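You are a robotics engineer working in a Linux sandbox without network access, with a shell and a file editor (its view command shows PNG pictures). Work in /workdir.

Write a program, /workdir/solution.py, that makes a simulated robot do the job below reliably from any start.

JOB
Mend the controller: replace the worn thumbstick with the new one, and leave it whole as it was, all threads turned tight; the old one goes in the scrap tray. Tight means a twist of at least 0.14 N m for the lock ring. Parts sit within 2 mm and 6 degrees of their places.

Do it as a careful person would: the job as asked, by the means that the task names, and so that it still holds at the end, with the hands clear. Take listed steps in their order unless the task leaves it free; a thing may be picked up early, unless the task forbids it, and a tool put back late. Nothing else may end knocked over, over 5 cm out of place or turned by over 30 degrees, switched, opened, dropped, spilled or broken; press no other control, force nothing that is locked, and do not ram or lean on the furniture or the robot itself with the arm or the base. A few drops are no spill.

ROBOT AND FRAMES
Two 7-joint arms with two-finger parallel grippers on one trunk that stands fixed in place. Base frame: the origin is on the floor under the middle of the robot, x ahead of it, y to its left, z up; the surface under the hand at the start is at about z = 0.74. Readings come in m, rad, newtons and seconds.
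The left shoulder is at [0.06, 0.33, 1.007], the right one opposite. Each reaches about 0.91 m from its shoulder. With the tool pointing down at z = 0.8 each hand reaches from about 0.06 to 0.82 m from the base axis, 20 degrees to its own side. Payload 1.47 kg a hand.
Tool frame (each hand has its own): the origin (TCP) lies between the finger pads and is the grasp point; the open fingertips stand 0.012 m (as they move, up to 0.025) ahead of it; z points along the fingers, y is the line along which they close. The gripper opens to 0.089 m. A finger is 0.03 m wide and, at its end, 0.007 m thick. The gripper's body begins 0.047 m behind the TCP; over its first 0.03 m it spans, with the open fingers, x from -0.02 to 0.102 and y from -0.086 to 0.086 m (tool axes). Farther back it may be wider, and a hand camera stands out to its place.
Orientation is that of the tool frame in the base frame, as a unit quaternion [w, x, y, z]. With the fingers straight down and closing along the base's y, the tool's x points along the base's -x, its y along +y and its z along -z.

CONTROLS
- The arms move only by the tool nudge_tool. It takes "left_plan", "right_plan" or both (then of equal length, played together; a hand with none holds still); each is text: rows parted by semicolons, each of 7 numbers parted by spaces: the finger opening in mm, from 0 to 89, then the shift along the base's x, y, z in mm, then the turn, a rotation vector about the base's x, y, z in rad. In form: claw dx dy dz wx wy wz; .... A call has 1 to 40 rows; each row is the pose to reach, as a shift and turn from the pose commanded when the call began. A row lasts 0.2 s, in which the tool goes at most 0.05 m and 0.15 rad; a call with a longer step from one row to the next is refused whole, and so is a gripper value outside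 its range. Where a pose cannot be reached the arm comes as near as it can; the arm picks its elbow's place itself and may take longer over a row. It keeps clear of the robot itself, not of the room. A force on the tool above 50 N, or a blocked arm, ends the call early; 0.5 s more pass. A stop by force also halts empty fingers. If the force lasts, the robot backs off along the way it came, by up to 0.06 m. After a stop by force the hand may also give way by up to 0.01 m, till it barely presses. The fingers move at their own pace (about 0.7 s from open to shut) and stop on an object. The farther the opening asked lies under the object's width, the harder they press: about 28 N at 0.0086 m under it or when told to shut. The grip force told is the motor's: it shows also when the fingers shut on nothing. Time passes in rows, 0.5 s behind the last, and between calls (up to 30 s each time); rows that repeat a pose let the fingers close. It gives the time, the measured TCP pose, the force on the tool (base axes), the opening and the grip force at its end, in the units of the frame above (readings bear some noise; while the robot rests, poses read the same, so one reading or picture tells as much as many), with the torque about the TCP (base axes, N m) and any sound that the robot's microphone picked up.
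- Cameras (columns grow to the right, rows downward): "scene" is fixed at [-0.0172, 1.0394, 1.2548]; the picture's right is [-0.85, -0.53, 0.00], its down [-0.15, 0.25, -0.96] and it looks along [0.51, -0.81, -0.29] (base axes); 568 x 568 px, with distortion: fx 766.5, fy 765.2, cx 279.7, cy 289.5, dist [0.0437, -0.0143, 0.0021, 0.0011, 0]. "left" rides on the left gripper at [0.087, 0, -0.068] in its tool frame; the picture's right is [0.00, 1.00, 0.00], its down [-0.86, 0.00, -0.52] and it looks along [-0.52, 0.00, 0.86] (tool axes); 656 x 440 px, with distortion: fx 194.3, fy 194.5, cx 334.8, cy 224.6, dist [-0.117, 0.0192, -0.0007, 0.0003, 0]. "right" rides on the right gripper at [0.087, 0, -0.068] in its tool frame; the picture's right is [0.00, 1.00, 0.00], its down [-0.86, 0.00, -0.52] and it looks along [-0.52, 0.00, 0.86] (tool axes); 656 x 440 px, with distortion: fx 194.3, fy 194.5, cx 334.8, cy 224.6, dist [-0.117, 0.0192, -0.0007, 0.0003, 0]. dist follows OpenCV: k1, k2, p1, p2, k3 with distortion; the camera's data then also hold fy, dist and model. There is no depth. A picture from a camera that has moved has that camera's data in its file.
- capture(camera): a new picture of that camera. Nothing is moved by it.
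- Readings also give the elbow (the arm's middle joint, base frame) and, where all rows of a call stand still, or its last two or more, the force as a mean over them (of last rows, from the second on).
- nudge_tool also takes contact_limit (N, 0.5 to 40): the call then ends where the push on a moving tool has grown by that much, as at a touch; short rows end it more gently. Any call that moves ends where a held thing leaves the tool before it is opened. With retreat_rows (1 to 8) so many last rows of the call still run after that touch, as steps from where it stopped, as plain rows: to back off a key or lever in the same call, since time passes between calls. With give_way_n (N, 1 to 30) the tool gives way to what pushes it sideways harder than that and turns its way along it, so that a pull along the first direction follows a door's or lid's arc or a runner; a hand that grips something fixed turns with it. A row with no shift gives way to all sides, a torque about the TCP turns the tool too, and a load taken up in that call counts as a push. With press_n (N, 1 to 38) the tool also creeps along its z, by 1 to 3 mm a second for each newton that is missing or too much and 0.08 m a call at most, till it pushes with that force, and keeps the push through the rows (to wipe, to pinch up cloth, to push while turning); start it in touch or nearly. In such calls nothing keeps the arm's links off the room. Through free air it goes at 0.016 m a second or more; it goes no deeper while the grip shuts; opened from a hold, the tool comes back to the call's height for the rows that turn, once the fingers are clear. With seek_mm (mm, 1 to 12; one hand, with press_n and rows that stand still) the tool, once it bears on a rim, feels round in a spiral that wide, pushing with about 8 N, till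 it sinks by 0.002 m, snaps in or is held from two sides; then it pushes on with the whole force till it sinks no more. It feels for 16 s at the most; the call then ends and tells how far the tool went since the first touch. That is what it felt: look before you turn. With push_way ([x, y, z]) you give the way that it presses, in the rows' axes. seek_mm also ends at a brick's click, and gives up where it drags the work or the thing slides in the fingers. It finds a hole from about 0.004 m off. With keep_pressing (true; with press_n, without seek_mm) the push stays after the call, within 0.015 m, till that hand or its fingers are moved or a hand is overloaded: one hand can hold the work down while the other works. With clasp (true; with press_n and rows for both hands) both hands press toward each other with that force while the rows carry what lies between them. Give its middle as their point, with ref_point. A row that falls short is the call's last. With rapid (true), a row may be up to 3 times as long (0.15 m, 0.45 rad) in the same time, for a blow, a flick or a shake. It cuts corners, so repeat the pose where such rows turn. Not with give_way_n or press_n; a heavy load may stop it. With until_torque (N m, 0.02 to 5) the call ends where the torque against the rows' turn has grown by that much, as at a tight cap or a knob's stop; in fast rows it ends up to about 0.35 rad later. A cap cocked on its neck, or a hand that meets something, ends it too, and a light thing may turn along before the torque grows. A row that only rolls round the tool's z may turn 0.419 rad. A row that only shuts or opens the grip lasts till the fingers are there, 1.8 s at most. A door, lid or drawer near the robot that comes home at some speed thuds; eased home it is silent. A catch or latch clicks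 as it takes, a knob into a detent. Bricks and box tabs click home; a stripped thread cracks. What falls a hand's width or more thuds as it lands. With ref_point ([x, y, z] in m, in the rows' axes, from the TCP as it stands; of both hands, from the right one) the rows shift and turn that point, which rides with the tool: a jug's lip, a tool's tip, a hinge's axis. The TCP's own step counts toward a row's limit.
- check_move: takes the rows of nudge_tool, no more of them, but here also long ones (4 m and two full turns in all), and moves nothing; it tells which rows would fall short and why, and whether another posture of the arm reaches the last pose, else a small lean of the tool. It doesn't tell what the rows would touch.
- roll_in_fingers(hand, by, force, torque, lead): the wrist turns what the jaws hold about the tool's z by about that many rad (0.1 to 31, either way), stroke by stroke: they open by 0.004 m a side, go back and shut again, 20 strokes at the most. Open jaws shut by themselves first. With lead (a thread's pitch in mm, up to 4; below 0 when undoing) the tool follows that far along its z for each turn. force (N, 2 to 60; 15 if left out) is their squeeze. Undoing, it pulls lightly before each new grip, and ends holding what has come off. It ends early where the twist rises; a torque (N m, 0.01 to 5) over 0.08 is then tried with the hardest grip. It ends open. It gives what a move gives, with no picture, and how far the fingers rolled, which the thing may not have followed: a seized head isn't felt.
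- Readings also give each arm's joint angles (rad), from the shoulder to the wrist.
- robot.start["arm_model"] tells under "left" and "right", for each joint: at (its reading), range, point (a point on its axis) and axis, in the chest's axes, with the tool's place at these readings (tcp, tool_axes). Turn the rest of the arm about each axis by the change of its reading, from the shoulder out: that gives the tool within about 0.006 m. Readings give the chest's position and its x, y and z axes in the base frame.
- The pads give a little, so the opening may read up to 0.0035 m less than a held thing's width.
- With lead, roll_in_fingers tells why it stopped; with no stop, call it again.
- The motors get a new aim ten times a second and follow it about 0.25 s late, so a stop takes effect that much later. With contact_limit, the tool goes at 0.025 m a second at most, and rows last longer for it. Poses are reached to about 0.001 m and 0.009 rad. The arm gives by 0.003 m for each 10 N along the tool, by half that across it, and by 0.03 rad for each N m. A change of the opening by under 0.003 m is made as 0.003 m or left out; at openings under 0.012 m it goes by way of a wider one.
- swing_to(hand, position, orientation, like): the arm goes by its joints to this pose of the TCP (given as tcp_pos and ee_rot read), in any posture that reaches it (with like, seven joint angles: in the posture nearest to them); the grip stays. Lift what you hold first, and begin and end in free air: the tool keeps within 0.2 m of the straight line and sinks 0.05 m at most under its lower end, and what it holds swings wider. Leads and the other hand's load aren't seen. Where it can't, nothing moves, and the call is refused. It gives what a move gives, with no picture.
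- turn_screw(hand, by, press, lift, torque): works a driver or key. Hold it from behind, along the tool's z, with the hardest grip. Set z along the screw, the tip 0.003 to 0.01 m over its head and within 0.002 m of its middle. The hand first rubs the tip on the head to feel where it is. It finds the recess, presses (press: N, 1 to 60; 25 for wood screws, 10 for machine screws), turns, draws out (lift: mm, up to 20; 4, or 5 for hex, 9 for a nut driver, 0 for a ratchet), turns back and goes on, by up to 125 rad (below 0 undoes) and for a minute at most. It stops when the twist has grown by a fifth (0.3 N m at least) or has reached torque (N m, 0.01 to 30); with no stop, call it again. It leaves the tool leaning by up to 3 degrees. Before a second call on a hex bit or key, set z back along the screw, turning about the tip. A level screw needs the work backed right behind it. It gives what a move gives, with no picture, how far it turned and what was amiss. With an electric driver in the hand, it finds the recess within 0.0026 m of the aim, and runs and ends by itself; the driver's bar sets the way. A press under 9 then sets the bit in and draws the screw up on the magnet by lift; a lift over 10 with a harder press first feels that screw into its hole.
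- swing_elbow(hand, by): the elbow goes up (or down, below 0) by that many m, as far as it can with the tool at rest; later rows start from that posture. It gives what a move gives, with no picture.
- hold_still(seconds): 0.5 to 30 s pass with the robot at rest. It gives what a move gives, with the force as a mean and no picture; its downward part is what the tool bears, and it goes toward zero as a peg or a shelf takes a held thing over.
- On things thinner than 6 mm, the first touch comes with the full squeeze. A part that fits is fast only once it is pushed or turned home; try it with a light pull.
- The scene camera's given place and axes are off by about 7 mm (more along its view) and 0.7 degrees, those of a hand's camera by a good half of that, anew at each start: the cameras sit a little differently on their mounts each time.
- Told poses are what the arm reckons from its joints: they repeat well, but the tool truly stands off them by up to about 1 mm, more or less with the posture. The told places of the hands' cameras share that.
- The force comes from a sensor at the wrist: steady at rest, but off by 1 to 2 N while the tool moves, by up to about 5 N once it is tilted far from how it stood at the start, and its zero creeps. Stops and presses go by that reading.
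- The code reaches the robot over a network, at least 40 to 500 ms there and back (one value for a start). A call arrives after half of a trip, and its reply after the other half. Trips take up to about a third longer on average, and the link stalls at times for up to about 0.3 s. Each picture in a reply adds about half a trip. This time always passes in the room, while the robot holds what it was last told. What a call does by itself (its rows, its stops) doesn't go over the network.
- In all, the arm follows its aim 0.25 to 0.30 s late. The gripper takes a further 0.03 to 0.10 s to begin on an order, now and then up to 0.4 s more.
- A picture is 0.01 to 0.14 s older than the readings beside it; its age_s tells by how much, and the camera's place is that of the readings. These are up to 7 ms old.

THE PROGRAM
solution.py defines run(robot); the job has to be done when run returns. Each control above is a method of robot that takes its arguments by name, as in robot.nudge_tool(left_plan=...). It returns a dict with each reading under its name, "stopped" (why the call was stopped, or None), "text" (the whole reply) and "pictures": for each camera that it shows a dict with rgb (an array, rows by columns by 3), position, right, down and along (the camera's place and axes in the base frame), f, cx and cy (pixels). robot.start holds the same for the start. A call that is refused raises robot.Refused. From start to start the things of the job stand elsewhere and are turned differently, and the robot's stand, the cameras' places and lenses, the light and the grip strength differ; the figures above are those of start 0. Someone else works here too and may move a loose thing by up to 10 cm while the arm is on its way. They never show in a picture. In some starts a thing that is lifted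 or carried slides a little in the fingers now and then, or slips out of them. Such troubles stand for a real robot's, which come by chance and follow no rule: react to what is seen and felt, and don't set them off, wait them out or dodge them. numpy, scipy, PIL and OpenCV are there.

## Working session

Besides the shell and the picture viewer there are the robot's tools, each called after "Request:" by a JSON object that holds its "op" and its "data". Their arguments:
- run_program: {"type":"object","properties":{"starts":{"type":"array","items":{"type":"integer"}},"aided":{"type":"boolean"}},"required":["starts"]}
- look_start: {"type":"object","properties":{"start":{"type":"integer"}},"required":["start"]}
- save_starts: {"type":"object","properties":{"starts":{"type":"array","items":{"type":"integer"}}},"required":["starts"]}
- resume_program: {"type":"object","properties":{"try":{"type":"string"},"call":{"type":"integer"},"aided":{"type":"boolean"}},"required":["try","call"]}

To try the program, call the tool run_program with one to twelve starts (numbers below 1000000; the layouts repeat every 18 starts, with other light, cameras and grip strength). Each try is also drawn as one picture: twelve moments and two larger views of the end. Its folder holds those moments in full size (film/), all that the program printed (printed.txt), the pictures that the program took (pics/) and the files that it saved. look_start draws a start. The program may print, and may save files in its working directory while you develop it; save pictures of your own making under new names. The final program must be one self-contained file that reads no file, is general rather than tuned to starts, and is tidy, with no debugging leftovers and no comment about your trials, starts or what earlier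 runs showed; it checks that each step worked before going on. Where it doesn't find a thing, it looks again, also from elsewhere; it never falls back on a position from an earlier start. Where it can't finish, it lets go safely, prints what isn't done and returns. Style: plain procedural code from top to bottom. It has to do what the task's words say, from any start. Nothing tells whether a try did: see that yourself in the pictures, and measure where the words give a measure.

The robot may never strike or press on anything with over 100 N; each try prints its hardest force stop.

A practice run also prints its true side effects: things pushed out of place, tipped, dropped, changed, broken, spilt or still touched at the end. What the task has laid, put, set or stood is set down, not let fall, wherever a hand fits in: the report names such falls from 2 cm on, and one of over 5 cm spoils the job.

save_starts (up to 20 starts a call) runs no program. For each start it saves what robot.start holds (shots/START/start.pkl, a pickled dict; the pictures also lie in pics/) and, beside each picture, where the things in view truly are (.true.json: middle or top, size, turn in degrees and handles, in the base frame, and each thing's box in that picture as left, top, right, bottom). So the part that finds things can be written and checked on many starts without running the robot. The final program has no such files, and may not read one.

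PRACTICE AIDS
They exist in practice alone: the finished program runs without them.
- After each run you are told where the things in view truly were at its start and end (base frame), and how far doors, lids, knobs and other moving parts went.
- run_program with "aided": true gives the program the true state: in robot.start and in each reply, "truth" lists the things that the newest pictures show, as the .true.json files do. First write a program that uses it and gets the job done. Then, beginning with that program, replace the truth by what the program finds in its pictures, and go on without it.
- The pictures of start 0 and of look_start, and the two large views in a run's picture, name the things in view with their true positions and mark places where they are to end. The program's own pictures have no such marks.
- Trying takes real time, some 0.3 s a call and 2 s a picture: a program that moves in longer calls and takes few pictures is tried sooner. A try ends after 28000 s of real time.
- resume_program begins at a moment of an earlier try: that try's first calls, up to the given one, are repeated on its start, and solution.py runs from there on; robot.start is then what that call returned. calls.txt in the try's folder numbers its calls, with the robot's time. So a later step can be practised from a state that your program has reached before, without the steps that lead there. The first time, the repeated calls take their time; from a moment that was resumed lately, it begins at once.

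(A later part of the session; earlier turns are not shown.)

```bash
cd /workdir && ls && cat build.sh && wc -l src/*.py && cat src/a_geometry.py src/b_parts.py
```

```text
G.json
G2.json
aided.py
build.sh
cal.pkl
dev.py
dev2.py
ed.py
exp1.py
final.py
lib0.py
lib1.py
off.py
pics
runs
shots
solution.py
src
start0
summ.py
t1.py
t10.py
t11.py
t12.py
t13.py
t14.py
t15.py
t16.py
t17.py
t18.py
t2.py
t3.py
t4.py
t5.py
t6.py
t7.py
t8.py
t9.py
tmp
util.py
vis.py
#!/bin/bash
# build.sh [dev [extra.py]]
cd /workdir
cat src/[a-f]_*.py > final.py
if [ "$1" = dev ]; then
  (cat final.py; [ -n "$2" ] && cat $2; echo "_WRAP='survey find_controller find_tray spot_part search_around locate free_spot spot_is_bare feel_table calibrate plan_grasp shut_on still_there pick_up check_hold touch_down set_aside lay_in_tray lies_in_tray sits_at reach_into_controller take_out insert put_in scrap take_off tray_still_there unscrew_ring ring_is_tight tighten_ring'"; cat src/z_dev.py) > solution.py
else cp final.py solution.py; fi
python -c "import ast;ast.parse(open('solution.py').read())" && wc -l solution.py
  105 src/a_geometry.py
   60 src/b_parts.py
  182 src/c_vision.py
  134 src/d_motion.py
  331 src/e_table.py
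  393 src/f_job.py
   65 src/z_dev.py
 1270 total
"""Swaps the controller's worn thumbstick for the new one, with the left arm and its camera.

Things are found by laying edge models of them over the pictures. Poses are 4 x 4 matrices in the
base frame. A part's origin lies under its middle, with z along its axis; the controller's origin
lies on the table under the middle of its head, with x pointing away from the handle.
"""
import cv2
import numpy as np
from scipy.optimize import least_squares
from scipy.spatial.transform import Rotation

MM = 0.001


# ---------------------------------------------------------------- poses

def frame(position=(0, 0, 0), turn=(0, 0, 0)):
    pose = np.eye(4)
    pose[:3, :3] = Rotation.from_rotvec(turn).as_matrix()
    pose[:3, 3] = position
    return pose


def apply(pose, points):
    return np.asarray(points) @ pose[:3, :3].T + pose[:3, 3]


def nudged(pose, shift=(0, 0, 0), turn=(0, 0, 0)):
    """The pose shifted along, and turned in place about, the axes that it is given in."""
    result = frame(pose[:3, 3] + shift, turn)
    result[:3, :3] = result[:3, :3] @ pose[:3, :3]
    return result


def difference(start, goal):
    """The shift and the turn that take one pose to another."""
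    return goal[:3, 3] - start[:3, 3], Rotation.from_matrix(goal[:3, :3] @ start[:3, :3].T).as_rotvec()


def heading(pose):
    return np.arctan2(pose[1, 0], pose[0, 0])


def wrapped(angle, period=2 * np.pi):
    return (angle + period / 2) % period - period / 2


# ---------------------------------------------------------------- shapes
# An edge point is a row of 12 numbers: its place, its direction, and the normals of the two faces
# that meet there. It shows where one of the faces looks at the camera and the other looks away.

def rim(radius, z, slopes=(0, 180), at=(0, 0), count=36):
    """A level circle between faces whose normals rise by these angles; by default a marking."""
    angle = (np.arange(count) + 0.5) * 2 * np.pi / count
    out = np.stack([np.cos(angle), np.sin(angle), 0 * angle], 1)
    normals = [out * np.cos(slope) + [0, 0, np.sin(slope)] for slope in np.radians(slopes)]
    return np.hstack([out * radius + [*at, z], np.cross([0, 0, 1], out), *normals])


def line(start, end, count, normal=(0, 0, 0), other=(0, 0, 0)):
    run = np.subtract(end, start)
    places = start + np.linspace(0.12, 0.88, count)[:, None] * run
    return np.hstack([places, np.tile([*run / np.linalg.norm(run), *normal, *other], (count, 1))])


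def moved(edges, pose):
    directions = edges[:, 3:].reshape(-1, 3) @ pose[:3, :3].T
    return np.hstack([apply(pose, edges[:, :3]), directions.reshape(-1, 9)])


def around(edges, count):
    return np.vstack([moved(edges, frame(turn=(0, 0, 2 * np.pi * k / count))) for k in range(count)])


def mirrored(edges):
    return np.vstack([edges, edges * np.tile([1, -1, 1], 4)])


def flank(radius, low, high):
    return around(line((radius, 0, low), (radius, 0, high), 3, (1, -0.132, 0), (1, 0.132, 0)), 24)


def wall(start, end, height, count):
    out = (end[1] - start[1], start[0] - end[0], 0)
    return np.vstack([line((*start, height), (*end, height), count, out, (0, 0, 1)),
                      line((*start, 0), (*end, 0), count, out, (0, 0, -1))])


def shape(edges, tubes=(), boxes=()):
    """Edges with the solids that hide them, given in mm.

    A tube is x, y, inner and outer radius, bottom and top; a box is its ranges in x, y and z.
    """
    edges = np.vstack(edges)
    edges[:, :3] *= MM
    return {'edges': edges, 'tubes': np.reshape(tubes, (-1, 6)) * MM, 'boxes': np.reshape(boxes, (-1, 6)) * MM}


def joined(*items):
    """One shape made of several, each given with its place."""
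    return {'edges': np.vstack([moved(part['edges'], frame(at)) for part, at in items]),
            'tubes': np.vstack([part['tubes'] + [x, y, 0, 0, z, z] for part, (x, y, z) in items]),
            'boxes': np.vstack([part['boxes'] + np.repeat(at, 2) for part, at in items])}


NO_EDGES = np.zeros((0, 12))
RING = shape([rim(27.8, 0.6, (-90, 0), count=48), rim(27.2, 10.5, (0, 90), count=48),
              rim(21.9, 10.85, count=48), rim(24.25, 0.25, (180, 270))],
             tubes=[[0, 0, 22.3, 26.5, 8.5, 10], [0, 0, 24.3, 26.5, 1, 9]])
PLATE = shape([rim(20.9, 16.6, (0, 90), count=48), rim(23.75, 0, (-90, 0), count=48),
               rim(7.9, 16.65, at=(7.3, 0), count=24), mirrored(rim(3.7, 16.65, at=(-10.4, 8.05), count=16))],
              tubes=[[0, 0, 0, 20.6, 1, 16.2], [0, 0, 0, 23, 0.6, 2]])
COLLAR = shape([rim(10.7, -0.1, (-90, 0)), rim(10.8, 6.95, (0, 90)), flank(10.85, 1, 7),
                rim(7.25, 6.65, (90, 180), count=24), rim(7.6, 0.25, (180, 270), count=24)],
               tubes=[[0, 0, 8, 10.3, 0.8, 6.3]])
PATCH = (1, 0, -0.35), (-1, 0, -0.35)
STICK_SIDE = np.vstack([line((8.4, -8.4, 11.45), (8.4, 8.4, 11.45), 8),
                        line((8.4, 8.4, 0), (8.4, 8.4, 11.45), 4, (1, 0, 0), (0, 1, 0)),
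                        line((8.4, -5, 0.85), (8.4, 5, 0.85), 5, *PATCH),
                        line((8.4, -5, 8.7), (8.4, 5, 8.7), 5, *PATCH),
                        mirrored(line((8.4, 5, 0.85), (8.4, 5, 8.7), 3, *PATCH))])
STICK = shape([around(STICK_SIDE, 4), rim(6.55, 12.45, (-15, 15), count=20), rim(5.7, 15.75, (15, 45), count=20),
               rim(3.3, 18.15, (45, 75), count=20), rim(6.7, 24.65, (-90, 0), count=28),
               rim(6.65, 31.6, (0, 90), count=28), flank(6.7, 24, 32)],
              tubes=[[0, 0, 0, 6.4, 25, 31.2], [0, 0, 0, 4.5, 11, 17]], boxes=[[-8.1, 8.1, -8.1, 8.1, 0.3, 11]])
CRADLE_HALF = np.vstack([wall((39.9, 0), (39.9, 39.9), 6.4, 8), wall((39.9, 39.9), (-24, 39.9), 6.4, 12),
                         wall((-27.75, 43), (-27.75, 62.1), 2.75, 4), wall((-27.75, 62.1), (-52.15, 62.1), 2.75, 5),
                         wall((-52.15, 62.1), (-52.15, 43), 2.75, 4), wall((-56, 39.9), (-114.85, 39.9), 6.4, 12),
                         wall((-114.85, 39.9), (-114.85, 18), 6.4, 4)])
CRADLE = shape([mirrored(CRADLE_HALF)],
               tubes=[[0, 0, 0, 16, 6, 25], [0, 0, 0, 26, 25, 45], [0, 0, 0, 22, 45, 48.5],
                      [-10.4, 8, 0, 3, 48, 65], [-10.4, -8, 0, 3, 48, 65]],
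               boxes=[[-114.5, 39.5, -39.5, 39.5, 0.3, 6], [-52, -28, -62, 62, 0.3, 2.4],
                      [-118, -20, -19, 19, 10, 42], [-96, -62, -30, 30, 6, 36]])
CONTROLLER = joined((CRADLE, (0, 0, 0)), (dict(RING, edges=RING['edges'][:96]), (0, 0, 42 * MM)),
                    (PLATE, (0, 0, 49 * MM)), (shape([NO_EDGES], tubes=[[7, 0, 0, 7.5, 45, 77.5]]), (0, 0, 0)))
TRAY = shape([NO_EDGES], boxes=[[-55, 55, -42.5, 42.5, 0, 4], [-55, 55, -42.5, -39, 0, 26], [-55, 55, 39, 42.5, 0, 26],
                                [-55, -51.5, -42.5, 42.5, 0, 26], [51.5, 55, -42.5, 42.5, 0, 26]])

# seat: the part's place in the controller, in mm. entry: how many mm above it the part first meets its fit.
# grips: the width gripped, the height at which, and how far the fingers stand forward of the middle, in mm;
# the first is the one that fits into the controller. sides: how many turns of the part look alike (0: round).
# steady: the lean from which it falls back upright. rests: the leans at which it can stay on a level surface.
LYING = 1.66
THUMBSTICK = {'shape': STICK, 'colour': 'black', 'sides': 4, 'steady': 0.35, 'rests': (0, LYING),
              'seat': (7, 0, 44), 'entry': 8, 'grips': [(16.8, 9.3, 4), (13.8, 27.5, 0)]}
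PARTS = {
    'lock ring': {'shape': RING, 'colour': 'any', 'sides': 0, 'steady': 0.9, 'rests': (0,),
                  'seat': (0, 0, 46), 'entry': 14, 'grips': [(54.3, 5, 0)]},
    'face plate': {'shape': PLATE, 'colour': 'any', 'sides': 1, 'steady': 0.8, 'rests': (0,),
                   'seat': (0, 0, 49), 'entry': 16, 'grips': [(41.9, 9.5, 0)]},
    'dust collar': {'shape': COLLAR, 'colour': 'orange', 'sides': 0, 'steady': 0.8, 'rests': (0, np.pi / 2),
                    'seat': (7, 0, 55), 'entry': 24, 'grips': [(21.6, 5.3, 4)]},
    'worn thumbstick': THUMBSTICK,
    'new thumbstick': THUMBSTICK,
}
THREAD_LENGTH = 4 * MM
THREAD_PITCH_MM = 2
TIGHTENING_TORQUE = 0.25
TESTING_TORQUE = 0.19
CONTROLLER_TOP = 77 * MM
TRAY_FLOOR = 4 * MM
TABLE_COLOUR = np.array([100, 120, 105])
```

```bash
cd /workdir && cat src/c_vision.py src/d_motion.py
```

```text
# ---------------------------------------------------------------- pictures

def tip_ahead(gap):
    """How far the fingertips stand ahead of the tool's origin at this opening."""
    return np.interp(gap / MM, [30, 42, 54, 68, 89], [25.2, 24, 22, 19, 12]) * MM


def hand_boxes(gap):
    """Fingers, finger links and the gripper's body, in the tool frame."""
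    inner, tip = gap / 2 / MM, tip_ahead(gap) / MM
    side = np.array([[-15.5, 15.5, inner - 0.3, inner + 7.5, tip - 42, tip],
                     [-12, 12, inner, inner + 11.5, tip - 45, tip - 14],
                     [-14, 14, inner + 2, inner + 26, -50, tip - 40]])
    other_side = side[:, [0, 1, 3, 2, 4, 5]] * [1, 1, -1, -1, 1, 1]
    return MM * np.vstack([side, other_side, [-25, 36, -86, 86, -200, -47]])


def make_view(picture, tool, gap, correction, colour_gain):
    camera = frame(picture['position'])
    camera[:3, :3] = Rotation.from_matrix(np.stack([picture[k] for k in ('right', 'down', 'along')], 1)).as_matrix()
    image = cv2.GaussianBlur((picture['rgb'] * colour_gain).astype(np.float32), (0, 0), 0.7)
    return {'lens': picture, 'camera': camera @ correction, 'tool': tool, 'gap': gap, 'image': image}


def pixels(view, points):
    lens = view['lens']
    seen = apply(np.linalg.inv(view['camera']), points)
    depth = np.maximum(seen[..., 2], 0.01)
    x, y = seen[..., 0] / depth, seen[..., 1] / depth
    k1, k2, p1, p2, k3 = lens['dist']
    r2 = x * x + y * y
    swell = 1 + r2 * (k1 + r2 * (k2 + r2 * k3))
    return np.stack([lens['f'] * (x * swell + 2 * p1 * x * y + p2 * (r2 + 2 * x * x)) + lens['cx'],
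                     lens['fy'] * (y * swell + 2 * p2 * x * y + p1 * (r2 + 2 * y * y)) + lens['cy']], -1)


def sample(image, spots):
    """The image's values at a two-dimensional array of pixel positions."""
    return cv2.remap(image, spots.astype(np.float32), None, cv2.INTER_LINEAR)


def behind_boxes(eye, points, boxes):
    ray = (eye - points)[:, None] + 1e-9
    first, second = (boxes[:, 0::2] - points[:, None]) / ray, (boxes[:, 1::2] - points[:, None]) / ray
    entry, leave = np.minimum(first, second).max(2), np.maximum(first, second).min(2)
    return (np.minimum(leave, 1) > np.maximum(entry, 0)).any(1)


def in_sight(view, points):
    """Which points lie in the picture and are not covered by the hand."""
    spots = pixels(view, points)
    height, width = view['image'].shape[:2]
    to_tool = np.linalg.inv(view['tool'])
    covered = behind_boxes(apply(to_tool, view['camera'][:3, 3]), apply(to_tool, points), hand_boxes(view['gap']))
    return ~covered & (spots > 6).all(1) & (spots < [width - 7, height - 7]).all(1)


def visible_edges(view, model, pose):
    edges = model['edges']
    eye = apply(np.linalg.inv(pose), view['camera'][:3, 3])
    rays = eye - edges[:, :3]
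    edges = edges[(rays * edges[:, 6:9]).sum(1) * (rays * edges[:, 9:]).sum(1) <= 1e-12]
    points = edges[:, :3]
    rays = (eye - points) / np.linalg.norm(eye - points, axis=1, keepdims=True)
    hidden = ~in_sight(view, apply(pose, points)) | behind_boxes(eye, points, model['boxes'])
    way = points[:, None] + rays[:, None] * np.geomspace(0.001, 0.12, 45)[:, None]
    for x, y, inner, outer, bottom, top in model['tubes']:
        radius = np.hypot(way[..., 0] - x, way[..., 1] - y)
        hidden |= ((radius >= inner) & (radius < outer) & (way[..., 2] > bottom) & (way[..., 2] < top)).any(1)
    return edges[~hidden]


def outline(view, edges, pose):
    """Where edge points fall in the picture, and the direction across the edge there."""
    spots = pixels(view, apply(pose, edges[:, :3]))
    along = pixels(view, apply(pose, edges[:, :3] + 1e-4 * edges[:, 3:6])) - spots
    along /= np.linalg.norm(along, axis=1, keepdims=True) + 1e-12
    return spots, along[:, ::-1] * [1, -1]


def relative_step(first, second):
    """The difference between two colours, with hue stressed, in units of a just clear edge."""
    step = first - second
    step = step + 0.73 * (step - step.mean(-1, keepdims=True))
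    return step / (0.12 * ((first + second).mean(-1, keepdims=True) / 2 + 25))


def nearest_edges(view, spots, across, reach):
    """For each spot, how many pixels across it the picture has an edge, and how clear that is."""
    offsets = np.arange(-reach - 0.5, reach + 0.51, 0.25)
    way, half = spots[:, None] + offsets[:, None] * across[:, None], 0.7 * across[:, None]
    first, second = sample(view['image'], way + half), sample(view['image'], way - half)
    clear = (relative_step(first, second) ** 2).sum(-1)
    steep = cv2.GaussianBlur(np.sqrt(clear) * ((first + second).mean(-1) + 50), (7, 1), 1.2)
    peak = (steep >= np.roll(steep, 1, 1)) & (steep > np.roll(steep, -1, 1))
    peak[:, [0, -1]] = False
    row = np.arange(len(spots))
    best = np.maximum(np.argmax(peak * steep * np.exp(-0.5 * (offsets / reach) ** 2), 1), 1)
    before, top, after = (steep[row, best + k] for k in (-1, 0, 1))
    between = 0.125 * (before - after) / np.minimum(before - 2 * top + after, -1e-6)
    found, clear = peak[row, best], clear[row, best]
    return offsets[best] + found * between, found * clear / (1 + clear)


def fit(views, model, pose, slack, camera_slack=(0,) * 6, reaches=(3, 2, 1.5, 1.2, 1.2)):
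    """Pulls a model onto the edges in the views.

    The slacks say how far the pose and the camera may be off (shifts, then turns; 0 holds one).
    Returns the pose, the share of its outline that the pictures bear out, and the camera's correction.
    """
    spread = np.array([*slack, *camera_slack], float)
    free = np.flatnonzero(spread)
    change = np.zeros(12)

    def changed(by):
        return nudged(pose, by[:3], by[3:6]), frame(by[6:9], by[9:])

    def misses(by):
        guess, correction = changed(by)
        return np.concatenate([((pixels(dict(view, camera=view['camera'] @ correction), apply(guess, points)) - marks)
                                * across).sum(1) for view, points, marks, across, _ in matches])

    for reach in reaches:
        guess, correction = changed(change)
        matches = []
        for view in views:
            corrected = dict(view, camera=view['camera'] @ correction)
            edges = visible_edges(corrected, model, guess)
            if len(edges) >= 10:
                spots, across = outline(corrected, edges, guess)
                offsets, clear = nearest_edges(view, spots, across, reach)
                matches.append((view, edges[:, :3], spots + offsets[:, None] * across, across, clear))
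        if not matches:
            return pose, 0.0, np.eye(4)
        clear = np.concatenate([match[4] for match in matches])
        miss = misses(change)
        slopes = np.stack([(misses(change + 1e-5 * np.eye(12)[k]) - miss) / 1e-5 for k in free], 1)
        for _ in range(4):
            weight = clear / (1 + (miss / (0.25 * reach)) ** 2)
            step = np.linalg.solve(slopes.T @ (weight[:, None] * slopes) + np.diag(spread[free] ** -2),
                                   slopes.T @ (weight * miss) + change[free] / spread[free] ** 2)
            change[free] -= step
            miss = miss - slopes @ step
    guess, correction = changed(change)
    return guess, float(np.mean(clear * np.exp(-(miss / 0.7) ** 2))), correction


def edge_field(view):
    """For each pixel, how clear its edge is and, as a doubled angle, which way it runs."""
    if 'field' not in view:
        image = view['image']
        sideways, down = (0.7 * relative_step(np.roll(image, -1, axis), np.roll(image, 1, axis)) for axis in (1, 0))
        xx, yy, xy = (sideways ** 2).sum(-1), (down ** 2).sum(-1), (sideways * down).sum(-1)
        view['field'] = np.dstack([xx - yy, 2 * xy]) / (2 + xx + yy)[..., None]
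    return view['field']


def best_shift(view, model, pose, shifts):
    """The score and pose of the shift under which the model's outline best follows the picture's edges."""
    edges = visible_edges(view, model, pose)
    if len(edges) < 20:
        return 0.0, pose
    x, y = outline(view, edges, pose)[1].T
    field = sample(edge_field(view), pixels(view, apply(pose, edges[:, :3]) + shifts[:, None]))
    scores = (field[..., 0] * (x * x - y * y) + field[..., 1] * 2 * x * y).sum(1) / (len(edges) + 10)
    return scores.max(), nudged(pose, shifts[np.argmax(scores)])


def ranked(scored):
    return sorted(scored, key=lambda item: -item[0])


def best(scored):
    return ranked(scored)[0]


def square(half, step):
    """Level shifts on a square grid."""
    ticks = np.arange(-half, half + step / 2, step)
    return np.stack(np.meshgrid(ticks, ticks, [0]), -1).reshape(-1, 3)


# ---------------------------------------------------------------- the arm

SHOULDER = np.array([0.06, 0.33, 1.007])
RIGHT_ARM_RAISED = [0.15, 0.05, 0, 1.45, 0, 1.64, -2.6]
state = {}


def act(control, **arguments):
    reply = getattr(state['robot'], control)(**arguments)
    if 'left_tcp_pos' in reply:
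        state['reading'] = reply
    return reply


def tool():
    w, x, y, z = state['reading']['left_ee_rot']
    return frame(state['reading']['left_tcp_pos'], Rotation.from_quat([x, y, z, w]).as_rotvec())


def finger_gap():
    return state['reading']['left_finger_gap']


def look():
    picture = act('capture', camera='left')['pictures']['left']
    return make_view(picture, tool(), finger_gap(), state['camera_correction'], state['colour_gain'])


def hand_pose(position, yaw, tilt=0.0):
    """Fingers down with the camera on the side of this heading, then tilted to point that way."""
    return frame(position, (0, 0, yaw)) @ frame(turn=(0, -tilt, 0)) @ np.diag([1.0, -1, -1, 1])


def bearing(position):
    return np.arctan2(position[1] - SHOULDER[1], position[0] - SHOULDER[0])


def reachable(pose):
    """Whether the wrist, which lies behind and beside the tool, is within the arm's length."""
    back = apply(pose, (0, 0, -0.247)) - SHOULDER
    along = back @ pose[:3, 2]
    across = np.linalg.norm(back - along * pose[:3, 2])
    return 0.2 < np.hypot(along, across - 0.076) < 0.638 and abs(wrapped(heading(pose) - bearing(pose[:3, 3]))) < 3


def move(goal, step=0.04, turn_step=0.14, **options):
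    """Moves the tool in a straight line and lets it come to rest; tells whether something stopped it."""
    shift, turn = difference(tool(), goal)
    count = min(int(max(np.linalg.norm(shift) / step, np.linalg.norm(turn) / turn_step)) + 1, 37)
    shares = np.minimum(np.arange(1, count + 4) / count, 1)
    rows = [[state['opening'] / MM, *share * shift / MM, *share * turn] for share in shares]
    reply = act('nudge_tool', left_plan='; '.join(' '.join(f'{n:.4f}' for n in row) for row in rows), **options)
    if state['held'] and (finger_gap() < state['width'] - 4 * MM or 'left the tool' in (reply['stopped'] or '')):
        print(f"The {state['held']} slipped out of the fingers.")
        state['places'][state['held']] = tool() @ state['in_hand']
        state['held'] = None
    return bool(reply['stopped'])


def settle(goal):
    """Works off what is left of the way to a pose; tells whether the tool is there."""
    for tolerance in np.linspace(0.4, 0.9, 6) * MM:
        shift, turn = difference(tool(), goal)
        if np.linalg.norm(shift * [1, 1, 0.6]) < tolerance and np.linalg.norm(turn) < 0.012:
            break
        move(nudged(tool(), 0.7 * shift, 0.7 * turn) if np.linalg.norm(shift) < 2 * MM else goal, contact_limit=8)
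    return np.linalg.norm(difference(tool(), goal)[0]) < 1.5 * MM


def lower(goal, force=4):
    """Goes slowly to a pose; tells whether it touched something on the way."""
    return move(goal, step=2 * MM, contact_limit=force)


def set_fingers(opening):
    state['opening'] = float(np.clip(opening, 0, 0.089))
    act('nudge_tool', left_plan=f"{state['opening'] / MM:.1f} 0 0 0 0 0 0")


def raised(pose, by):
    return nudged(pose, (0, 0, by))


def above_everything(pose):
    """The pose lifted until the fingers and what they hold would pass over the controller."""
    hanging = max(np.linalg.norm(state['in_hand'][:3, 3]) if state['held'] else 0, 0.03)
    return raised(pose, max(state['table'] + CONTROLLER_TOP + 0.008 + hanging - pose[2, 3], 0))


def rise():
    goal = above_everything(tool())
    if goal[2, 3] > tool()[2, 3] + 2 * MM:
        move(goal, step=0.007)


def travel(goal):
    """Goes up, across and down to a pose, turning the wrist the way that its range allows."""
    rise()
    here = tool()
    wound = state['reading']['left_joint angles'][6]
    wound += wrapped(heading(here) - bearing(here[:3, 3]) - wound)
    turn = wrapped(heading(goal) - bearing(goal[:3, 3])) - wound
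    while abs(turn) > 2:
        move(nudged(tool(), turn=(0, 0, 1.6 * np.sign(turn))))
        turn -= 1.6 * np.sign(turn)
    high = above_everything(goal)
    move(high)
    if high[2, 3] > goal[2, 3] + MM:
        move(goal, step=0.01, contact_limit=6)


def look_down(position, height=0.115):
    """A picture from straight above a place, with the hand leaning out of the light."""
    yaw = bearing(position)
    for back, tilt in (0.06, 0.3), (0.06, 0.5), (0.1, 0.6), (0.15, 0.7):
        goal = hand_pose((position[0] - back * np.cos(yaw), position[1] - back * np.sin(yaw), state['table'] + height),
                         yaw, tilt)
        if reachable(goal):
            break
    travel(goal)
    return look()


def raise_right_arm():
    """Takes the right arm up and out of the left one's way."""
    model = state['reading']['arm_model']['right']
    pose = frame(state['reading']['chest position'])
    for at, point, axis, angle in zip(model['at'], model['point'], model['axis'], RIGHT_ARM_RAISED):
        pose = pose @ frame(point, np.multiply(axis, angle - at)) @ frame(np.negative(point))
    x, y, z, w = Rotation.from_matrix(pose[:3, :3] @ np.transpose(model['tool_axes'])).as_quat()
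    act('swing_to', hand='right', position=apply(pose, model['tcp']).tolist(), orientation=[w, x, y, z],
        like=RIGHT_ARM_RAISED)
```

```bash
cd /workdir && cat src/e_table.py
```

```text
# ---------------------------------------------------------------- what stands on the table

CELL = 2.5 * MM
GRID = np.stack(np.meshgrid(np.arange(0.15, 1.05, CELL), np.arange(-0.5, 0.7, CELL), [0], indexing='ij'), -1)[:, :, 0]
STATIONS = [(0.56, 0.3), (0.6, 0.08), (0.6, -0.1), (0.42, 0.1), (0.68, 0.22), (0.5, -0.2), (0.5, 0.48)]
RED, GREEN, BLUE = range(3)


def tint(colours, channel):
    """How far one colour channel stands out from the other two."""
    level = colours.mean(-1)
    return 1.5 * (colours[..., channel] - level) / (level + 15)


def cells(points):
    """The rows and columns of the table's grid under these points."""
    index = np.round((points[..., :2] - GRID[0, 0, :2]) / CELL).astype(int)
    return tuple(np.moveaxis(np.clip(index, 0, np.subtract(GRID.shape[:2], 1)), -1, 0))


def from_above(view, values, height):
    """Per-pixel values laid out on the table's grid at this height; nan where it is not seen."""
    points = GRID + [0, 0, state['table'] + height]
    seen = in_sight(view, points.reshape(-1, 3)).reshape(GRID.shape[:2])
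    return np.where(seen, sample(values.astype(np.float32), pixels(view, points)), np.nan)


def disc(radius):
    return cv2.getStructuringElement(cv2.MORPH_ELLIPSE, (2 * round(radius / CELL) + 1,) * 2)


def patches(mask, least_area):
    """The grid points of each large enough patch of a mask, with narrow breaks bridged; largest first."""
    count, labels = cv2.connectedComponents(cv2.morphologyEx(mask.astype(np.uint8), cv2.MORPH_CLOSE, disc(0.012)))
    found = [GRID[labels == label] for label in range(1, count)]
    return sorted((points for points in found if len(points) * CELL ** 2 > least_area), key=len, reverse=True)


def seat_of(name):
    return state['controller'] @ frame(np.multiply(PARTS[name]['seat'], MM))


def solids(without=None):
    """The corner points of each solid piece of the things whose places are known."""
    ring = rim(1, 0, count=12)[:, :3]
    things = [(CRADLE, state['controller']), (TRAY, state['tray'])]
    things += [(PARTS[name]['shape'], seat_of(name)) for name in state['seated']]
    things += [(PARTS[name]['shape'], pose) for name, pose in state['places'].items()
               if name not in (without, state['held'])]
    for model, pose in things:
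        for box in model['boxes']:
            yield apply(pose, np.stack(np.meshgrid(*box.reshape(3, 2)), -1).reshape(-1, 3))
        for x, y, _, radius, *levels in model['tubes']:
            yield apply(pose, np.vstack([ring * radius + [x, y, z] for z in levels]))


def filled(size, corners):
    mask = np.zeros(size, np.uint8)
    cv2.fillConvexPoly(mask, cv2.convexHull(np.round(corners).astype(np.int32)), 1)
    return mask


def heights(without=None):
    """How high things stand over each cell of the table's grid."""
    result = state['surroundings'].copy()
    for corners in solids(without):
        footprint = filled(result.shape, np.stack(cells(corners)[::-1], 1))
        result = np.maximum(result, footprint * np.float32(corners[:, 2].max() - state['table']))
    return result


def map_surroundings(views):
    """Takes all that is neither bare table nor a known thing as a steep slope, such as the leaflet is."""
    greenest = np.fmax.reduce([from_above(view, cv2.blur(tint(view['image'], GREEN), (3, 3)), 0) for view in views])
    known = cv2.dilate((heights() > 0).astype(np.uint8), disc(0.015)) > 0
    unknown = cv2.morphologyEx((~(greenest > 0.07) & ~known).astype(np.uint8), cv2.MORPH_OPEN, disc(0.02))
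    state['surroundings'] = np.minimum(2 * CELL * cv2.distanceTransform(unknown, cv2.DIST_L2, 5), 0.3)


def find_controller(views):
    """The blue patch that looks like the controller, at one place, in two views at least."""
    sightings = []
    for view in views:
        for points in patches(from_above(view, tint(view['image'], BLUE), 6 * MM) > 0.12, 0.002)[:5]:
            middle = (points.min(0) + points.max(0)) / 2 + [0, 0, state['table']]
            long_axis = np.linalg.svd(points - points.mean(0), full_matrices=False)[2][0]
            yaws = np.arctan2(long_axis[1], long_axis[0]) + np.add.outer([0, np.pi], np.arange(-0.24, 0.25, 0.06))
            _, pose = best(best_shift(view, CONTROLLER, frame(middle, (0, 0, yaw)) @ frame((0.037, 0, 0)),
                                      square(0.021, 0.0015)) for yaw in yaws.ravel())
            pose, quality, _ = fit([view], CONTROLLER, pose, (0.01, 0.01, 0, 0, 0, 0.05))
            if quality > 0.4:
                sightings.append((quality, pose))
    for _, pose in ranked(sightings):
        if sum(np.linalg.norm(pose[:3, 3] - other[:3, 3]) < 0.02 for _, other in sightings) >= 2:
            return pose
    return None


def find_tray(view):
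    """The pose of the red patch that has the tray's size, if the view shows it whole."""
    for points in patches(from_above(view, tint(view['image'], RED), 0.024) > 0.45, 0.004):
        (x, y), sides, degrees = cv2.minAreaRect((points[:, :2] / MM).astype(np.float32))
        if 100 < max(sides) < 130 and 76 < min(sides) < 105:
            return frame((x * MM, y * MM, state['table']), (0, 0, np.radians(degrees + 90 * (sides[0] < sides[1]))))
    return None


def tray_still_there():
    """Looks for the tray, from here and then from elsewhere, and notes where it stands now."""
    last = state['tray']
    tray = find_tray(look())
    for station in [last[:2, 3]] + STATIONS:
        if tray is None:
            tray = find_tray(look_down(station, 0.2))
    if tray is None:
        raise RuntimeError('the scrap tray was not found')
    state['tray'] = tray
    return np.linalg.norm(tray[:3, 3] - last[:3, 3]) < 0.015


def unexplained(view, name):
    """A map of the sharp edges in a view that belong neither to other known things nor to what the hand holds."""
    edges = np.linalg.norm(edge_field(view), axis=2)
    held = [points_of(name, view['tool'] @ state['in_hand'])] if state['held'] else []
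    for corners in [*solids(name), *held]:
        edges[cv2.dilate(filled(edges.shape, pixels(view, corners)), np.ones((11, 11))) > 0] = 0
    edges = np.nan_to_num(from_above(view, cv2.blur(np.maximum(edges - 0.3, 0), (3, 3)), 8 * MM))
    return edges * (cv2.dilate(state['surroundings'], disc(0.008)) == 0)


def points_of(name, pose):
    return apply(pose, PARTS[name]['shape']['edges'][:, :3])


def lean(pose):
    return np.arccos(np.clip(pose[2, 2], -1, 1))


def attitudes(name, leans):
    """A part at these leans and at all headings, with its middle over the origin and its lowest point level with it."""
    period = 2 * np.pi / (PARTS[name]['sides'] or 24)
    poses = [frame(turn=(0, 0, yaw)) @ frame(turn=(0, angle, 0)) for angle in leans
             for yaw in np.arange(0, (2 * np.pi if angle else period) - 0.1, np.pi / 12)]
    corners = [(points_of(name, pose).min(0), points_of(name, pose).max(0)) for pose in poses]
    return [nudged(pose, [*-(low + high)[:2] / 2, -low[2]]) for pose, (low, high) in zip(poses, corners)]


def plausible(view, name, pose, obstacles):
    """Whether a part at this pose is in sight, has its colour there, and does not reach into other things."""
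    points = points_of(name, pose)
    inside = np.vstack([rim((inner + outer) / 2, (bottom + top) / 2, count=12)[:, :3]
                        for _, _, inner, outer, bottom, top in PARTS[name]['shape']['tubes']])
    colours = sample(view['image'], pixels(view, apply(pose, inside))[None])[0]
    coloured = {'black': colours.mean(1) < 70, 'orange': tint(colours, RED) > 0.12, 'any': True}[PARTS[name]['colour']]
    buried = points[:, 2] - state['table'] < obstacles[cells(points)] - 4 * MM
    return in_sight(view, points).mean() > 0.8 and np.mean(coloured) > 0.6 and buried.mean() < 0.35


def fit_resting(views, name, pose):
    """Fits a part that rests on something level: it may only shift and turn on that."""
    turns = PARTS[name]['sides'] or lean(pose) > 0.1
    return fit(views, PARTS[name]['shape'], pose, (0.01, 0.01, 0, 0, 0, 0.2 * bool(turns)))[:2]


def spot_part(view, name):
    """The pose of a part that rests on the table or on something flat, or None if the view does not show it."""
    model, obstacles = PARTS[name]['shape'], heights(name)
    radius = np.linalg.norm(model['edges'][:, :2], axis=1).max()
    clutter = cv2.GaussianBlur(unexplained(view, name).astype(np.float32), (0, 0), 0.8 * radius / CELL)
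    peaks = (clutter == cv2.dilate(clutter, disc(0.015))) & (clutter > 0.003)
    middles = list(GRID[peaks][np.argsort(-clutter[peaks])[:30]])
    if name in state['places']:
        middles.insert(0, points_of(name, state['places'][name]).mean(0) * [1, 1, 0])
    found, resting = [(0.42, None)], attitudes(name, PARTS[name]['rests'])
    for middle in middles:
        place = frame(middle + [0, 0, state['table'] + min(obstacles[cells(middle)], 0.0064)])
        for score, pose in ranked(best_shift(view, model, place @ way, square(0.018, 0.0012)) for way in resting)[:4]:
            if score > 0.12 and plausible(view, name, pose, obstacles):
                found.append(fit_resting([view], name, pose)[::-1])
        if best(found)[0] > 0.55:
            break
    return best(found)[1]


def search_around(name):
    """Looks from three sides for a part that may lie askew on other things near its last place.

    Returns the pose, or None, and the view from straight above.
    """
    model, obstacles, last = PARTS[name]['shape'], heights(name), state['places'][name][:3, 3] * [1, 1, 0]
    sideways = frame(turn=(0, 0, bearing(last)))[:3, 1]
    views = [look_down(last + offset * sideways, 0.125) for offset in (0.07, -0.07, 0)]
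    tops, leaning, guesses = cv2.dilate(obstacles, disc(0.03)), attitudes(name, (0, 0.25, 0.5, 0.85, 1.25, LYING)), []
    for middle in last + square(0.072, 0.036):
        for level in np.arange(0, min(tops[cells(middle)], CONTROLLER_TOP) + MM, 0.011):
            place = frame(middle + [0, 0, state['table'] + level])
            scored = ranked(best_shift(views[2], model, place @ way, square(0.018, 0.0015)) for way in leaning)
            guesses += [item for item in scored[:20] if plausible(views[2], name, item[1], obstacles)][:3]
    found = [(0.36, None)]
    for _, pose in ranked(guesses)[:40]:
        ray = pose[:3, 3] - views[2]['camera'][:3, 3]
        _, pose = best(best_shift(view, model, pose, np.outer(np.arange(-0.08, 0.08, 0.005), ray)) for view in views[:2])
        pose, _, _ = fit(views, model, pose, (0.01,) * 3 + (0.2,) * 3)
        _, pose = best(best_shift(views[2], model, pose @ frame(turn=(0, 0, spin)), square(0, MM))
                       for spin in np.arange(24) * np.pi / 12)
        pose, quality, _ = fit(views, model, pose, (0.01,) * 3 + (0.2,) * 3)
        if plausible(views[2], name, pose, obstacles):
            found.append((quality, pose))
    return best(found)[1], views[2]


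def locate(name, askew=False):
    """Finds a loose part, looking first where it was last known; returns a close view of it."""
    pose = None
    if name in state['places']:
        view = look_down(state['places'][name][:2, 3])
        pose = None if askew else spot_part(view, name)
        if pose is None:
            pose, view = search_around(name)
    for station in STATIONS:
        if pose is None:
            view = look_down(station, 0.2)
            pose = spot_part(view, name)
            if pose is not None:
                view = look_down(pose[:2, 3])
                pose = spot_part(view, name)
    if pose is None:
        raise RuntimeError(f'the {name} was not found')
    state['places'][name] = pose
    return view


def free_spot(name, taken=()):
    """A bare place near the controller, well within reach, with room for the hand around it."""
    room = CELL * cv2.distanceTransform((heights(name) == 0).astype(np.uint8), cv2.DIST_L2, 5)
    for spot in taken:
        room = np.minimum(room, np.linalg.norm((GRID - spot)[..., :2], axis=2))
    reach = np.linalg.norm((GRID - SHOULDER)[..., :2], axis=2)
    way = np.linalg.norm((GRID - state['controller'][:3, 3])[..., :2], axis=2)
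    cost = way + 10 * np.maximum(0.085 - room, 0) + 10 * np.maximum(np.abs(reach - 0.5) - 0.1, 0) + (way < 0.14)
    return GRID.reshape(-1, 3)[np.argmin(cost)] + [0, 0, state['table']]


def spot_is_bare(view, spot):
    near = np.linalg.norm((GRID - spot)[..., :2], axis=2) < 0.04
    return unexplained(view, state['held'])[near].mean() < 0.006


# ---------------------------------------------------------------- getting to know the place

def balance_colours():
    """Sets the camera's colours so that the table, which fills most of the view ahead, always looks the same."""
    view = look_down(STATIONS[1], 0.22)
    height, width = view['image'].shape[:2]
    middle = view['image'][height // 4:height * 3 // 4, width // 8:width * 7 // 8]
    state['colour_gain'] = TABLE_COLOUR / np.median(middle, (0, 1))


def survey():
    """Finds the controller and the tray roughly; returns the views that were taken."""
    views = []
    for station in STATIONS:
        views.append(look_down(station, 0.22))
        if len(views) >= 3:
            controller = find_controller(views)
            trays = [tray for tray in map(find_tray, views) if tray is not None]
            if controller is not None and trays:
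                state['controller'], state['tray'] = controller, trays[-1]
                return views
    raise RuntimeError('the controller or the scrap tray was not found')


def feel_table(spot):
    """Touches a bare place lightly with the fingertips, to learn the table's height."""
    set_fingers(0.02)
    start = hand_pose(spot + [0, 0, tip_ahead(0.02) + 0.02], heading(state['controller']))
    travel(start)
    if not lower(raised(start, -0.04), 3):
        raise RuntimeError('the table was not felt')
    state['table'] = state['controller'][2, 3] = state['tray'][2, 3] = tool()[2, 3] - tip_ahead(0.02)


def calibrate():
    """Looks at the controller from several sides, and works out both its pose and how the camera really sits."""
    rough = state['controller']
    rise()
    set_fingers(0.089)
    views, sightings = [], []
    for yaw, back, height in [(0, 60, 190), (1.6, 0, 120), (0, 0, 120), (0, 70, 120),
                              (-1.6, 70, 120), (-1.6, 0, 110), (-1.4, 30, 140)]:
        travel(rough @ frame(turn=(0, 0, yaw)) @ hand_pose((-back * MM, 0, height * MM), 0))
        view = look()
        _, pose = best_shift(view, CONTROLLER, rough, square(0.02, MM))
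        pose, quality, _ = fit([view], CONTROLLER, pose, (0.01, 0.01, 0.01, 0, 0, 0.05))
        if quality > 0.35:
            views.append(view)
            sightings.append(pixels(view, apply(pose, CONTROLLER['edges'][::20, :3])))
    if len(views) < 5:
        return False

    def misses(by):
        points = apply(nudged(rough, (by[0], by[1], 0), (0, 0, by[2])), CONTROLLER['edges'][::20, :3])
        return np.ravel([pixels(dict(view, camera=view['camera'] @ frame(by[3:6], by[6:])), points) - seen
                         for view, seen in zip(views, sightings)])

    by = least_squares(misses, np.zeros(9), loss='soft_l1', x_scale=MM).x
    first = frame(by[3:6], by[6:])
    pose, quality, second = fit([dict(view, camera=view['camera'] @ first) for view in views], CONTROLLER,
                                nudged(rough, (by[0], by[1], 0), (0, 0, by[2])), (0.01, 0.01, 0, 0, 0, 0.02),
                                camera_slack=(0.01,) * 3 + (0.02,) * 3, reaches=(2, 1.5, 1.2, 1.2))
    state['controller'] = pose
    state['camera_correction'] = state['camera_correction'] @ first @ second
    return quality > 0.45


def get_bearings():
    """Finds the controller, the tray and the new thumbstick, and measures the table and the camera."""
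    raise_right_arm()
    balance_colours()
    views = survey()
    map_surroundings(views)
    for view in views:
        pose = spot_part(view, 'new thumbstick')
        if pose is not None:
            state['places']['new thumbstick'] = pose
    locate('new thumbstick')
    feel_table(free_spot(None))
    if not (calibrate() or calibrate()):
        raise RuntimeError('the controller could not be measured')
```

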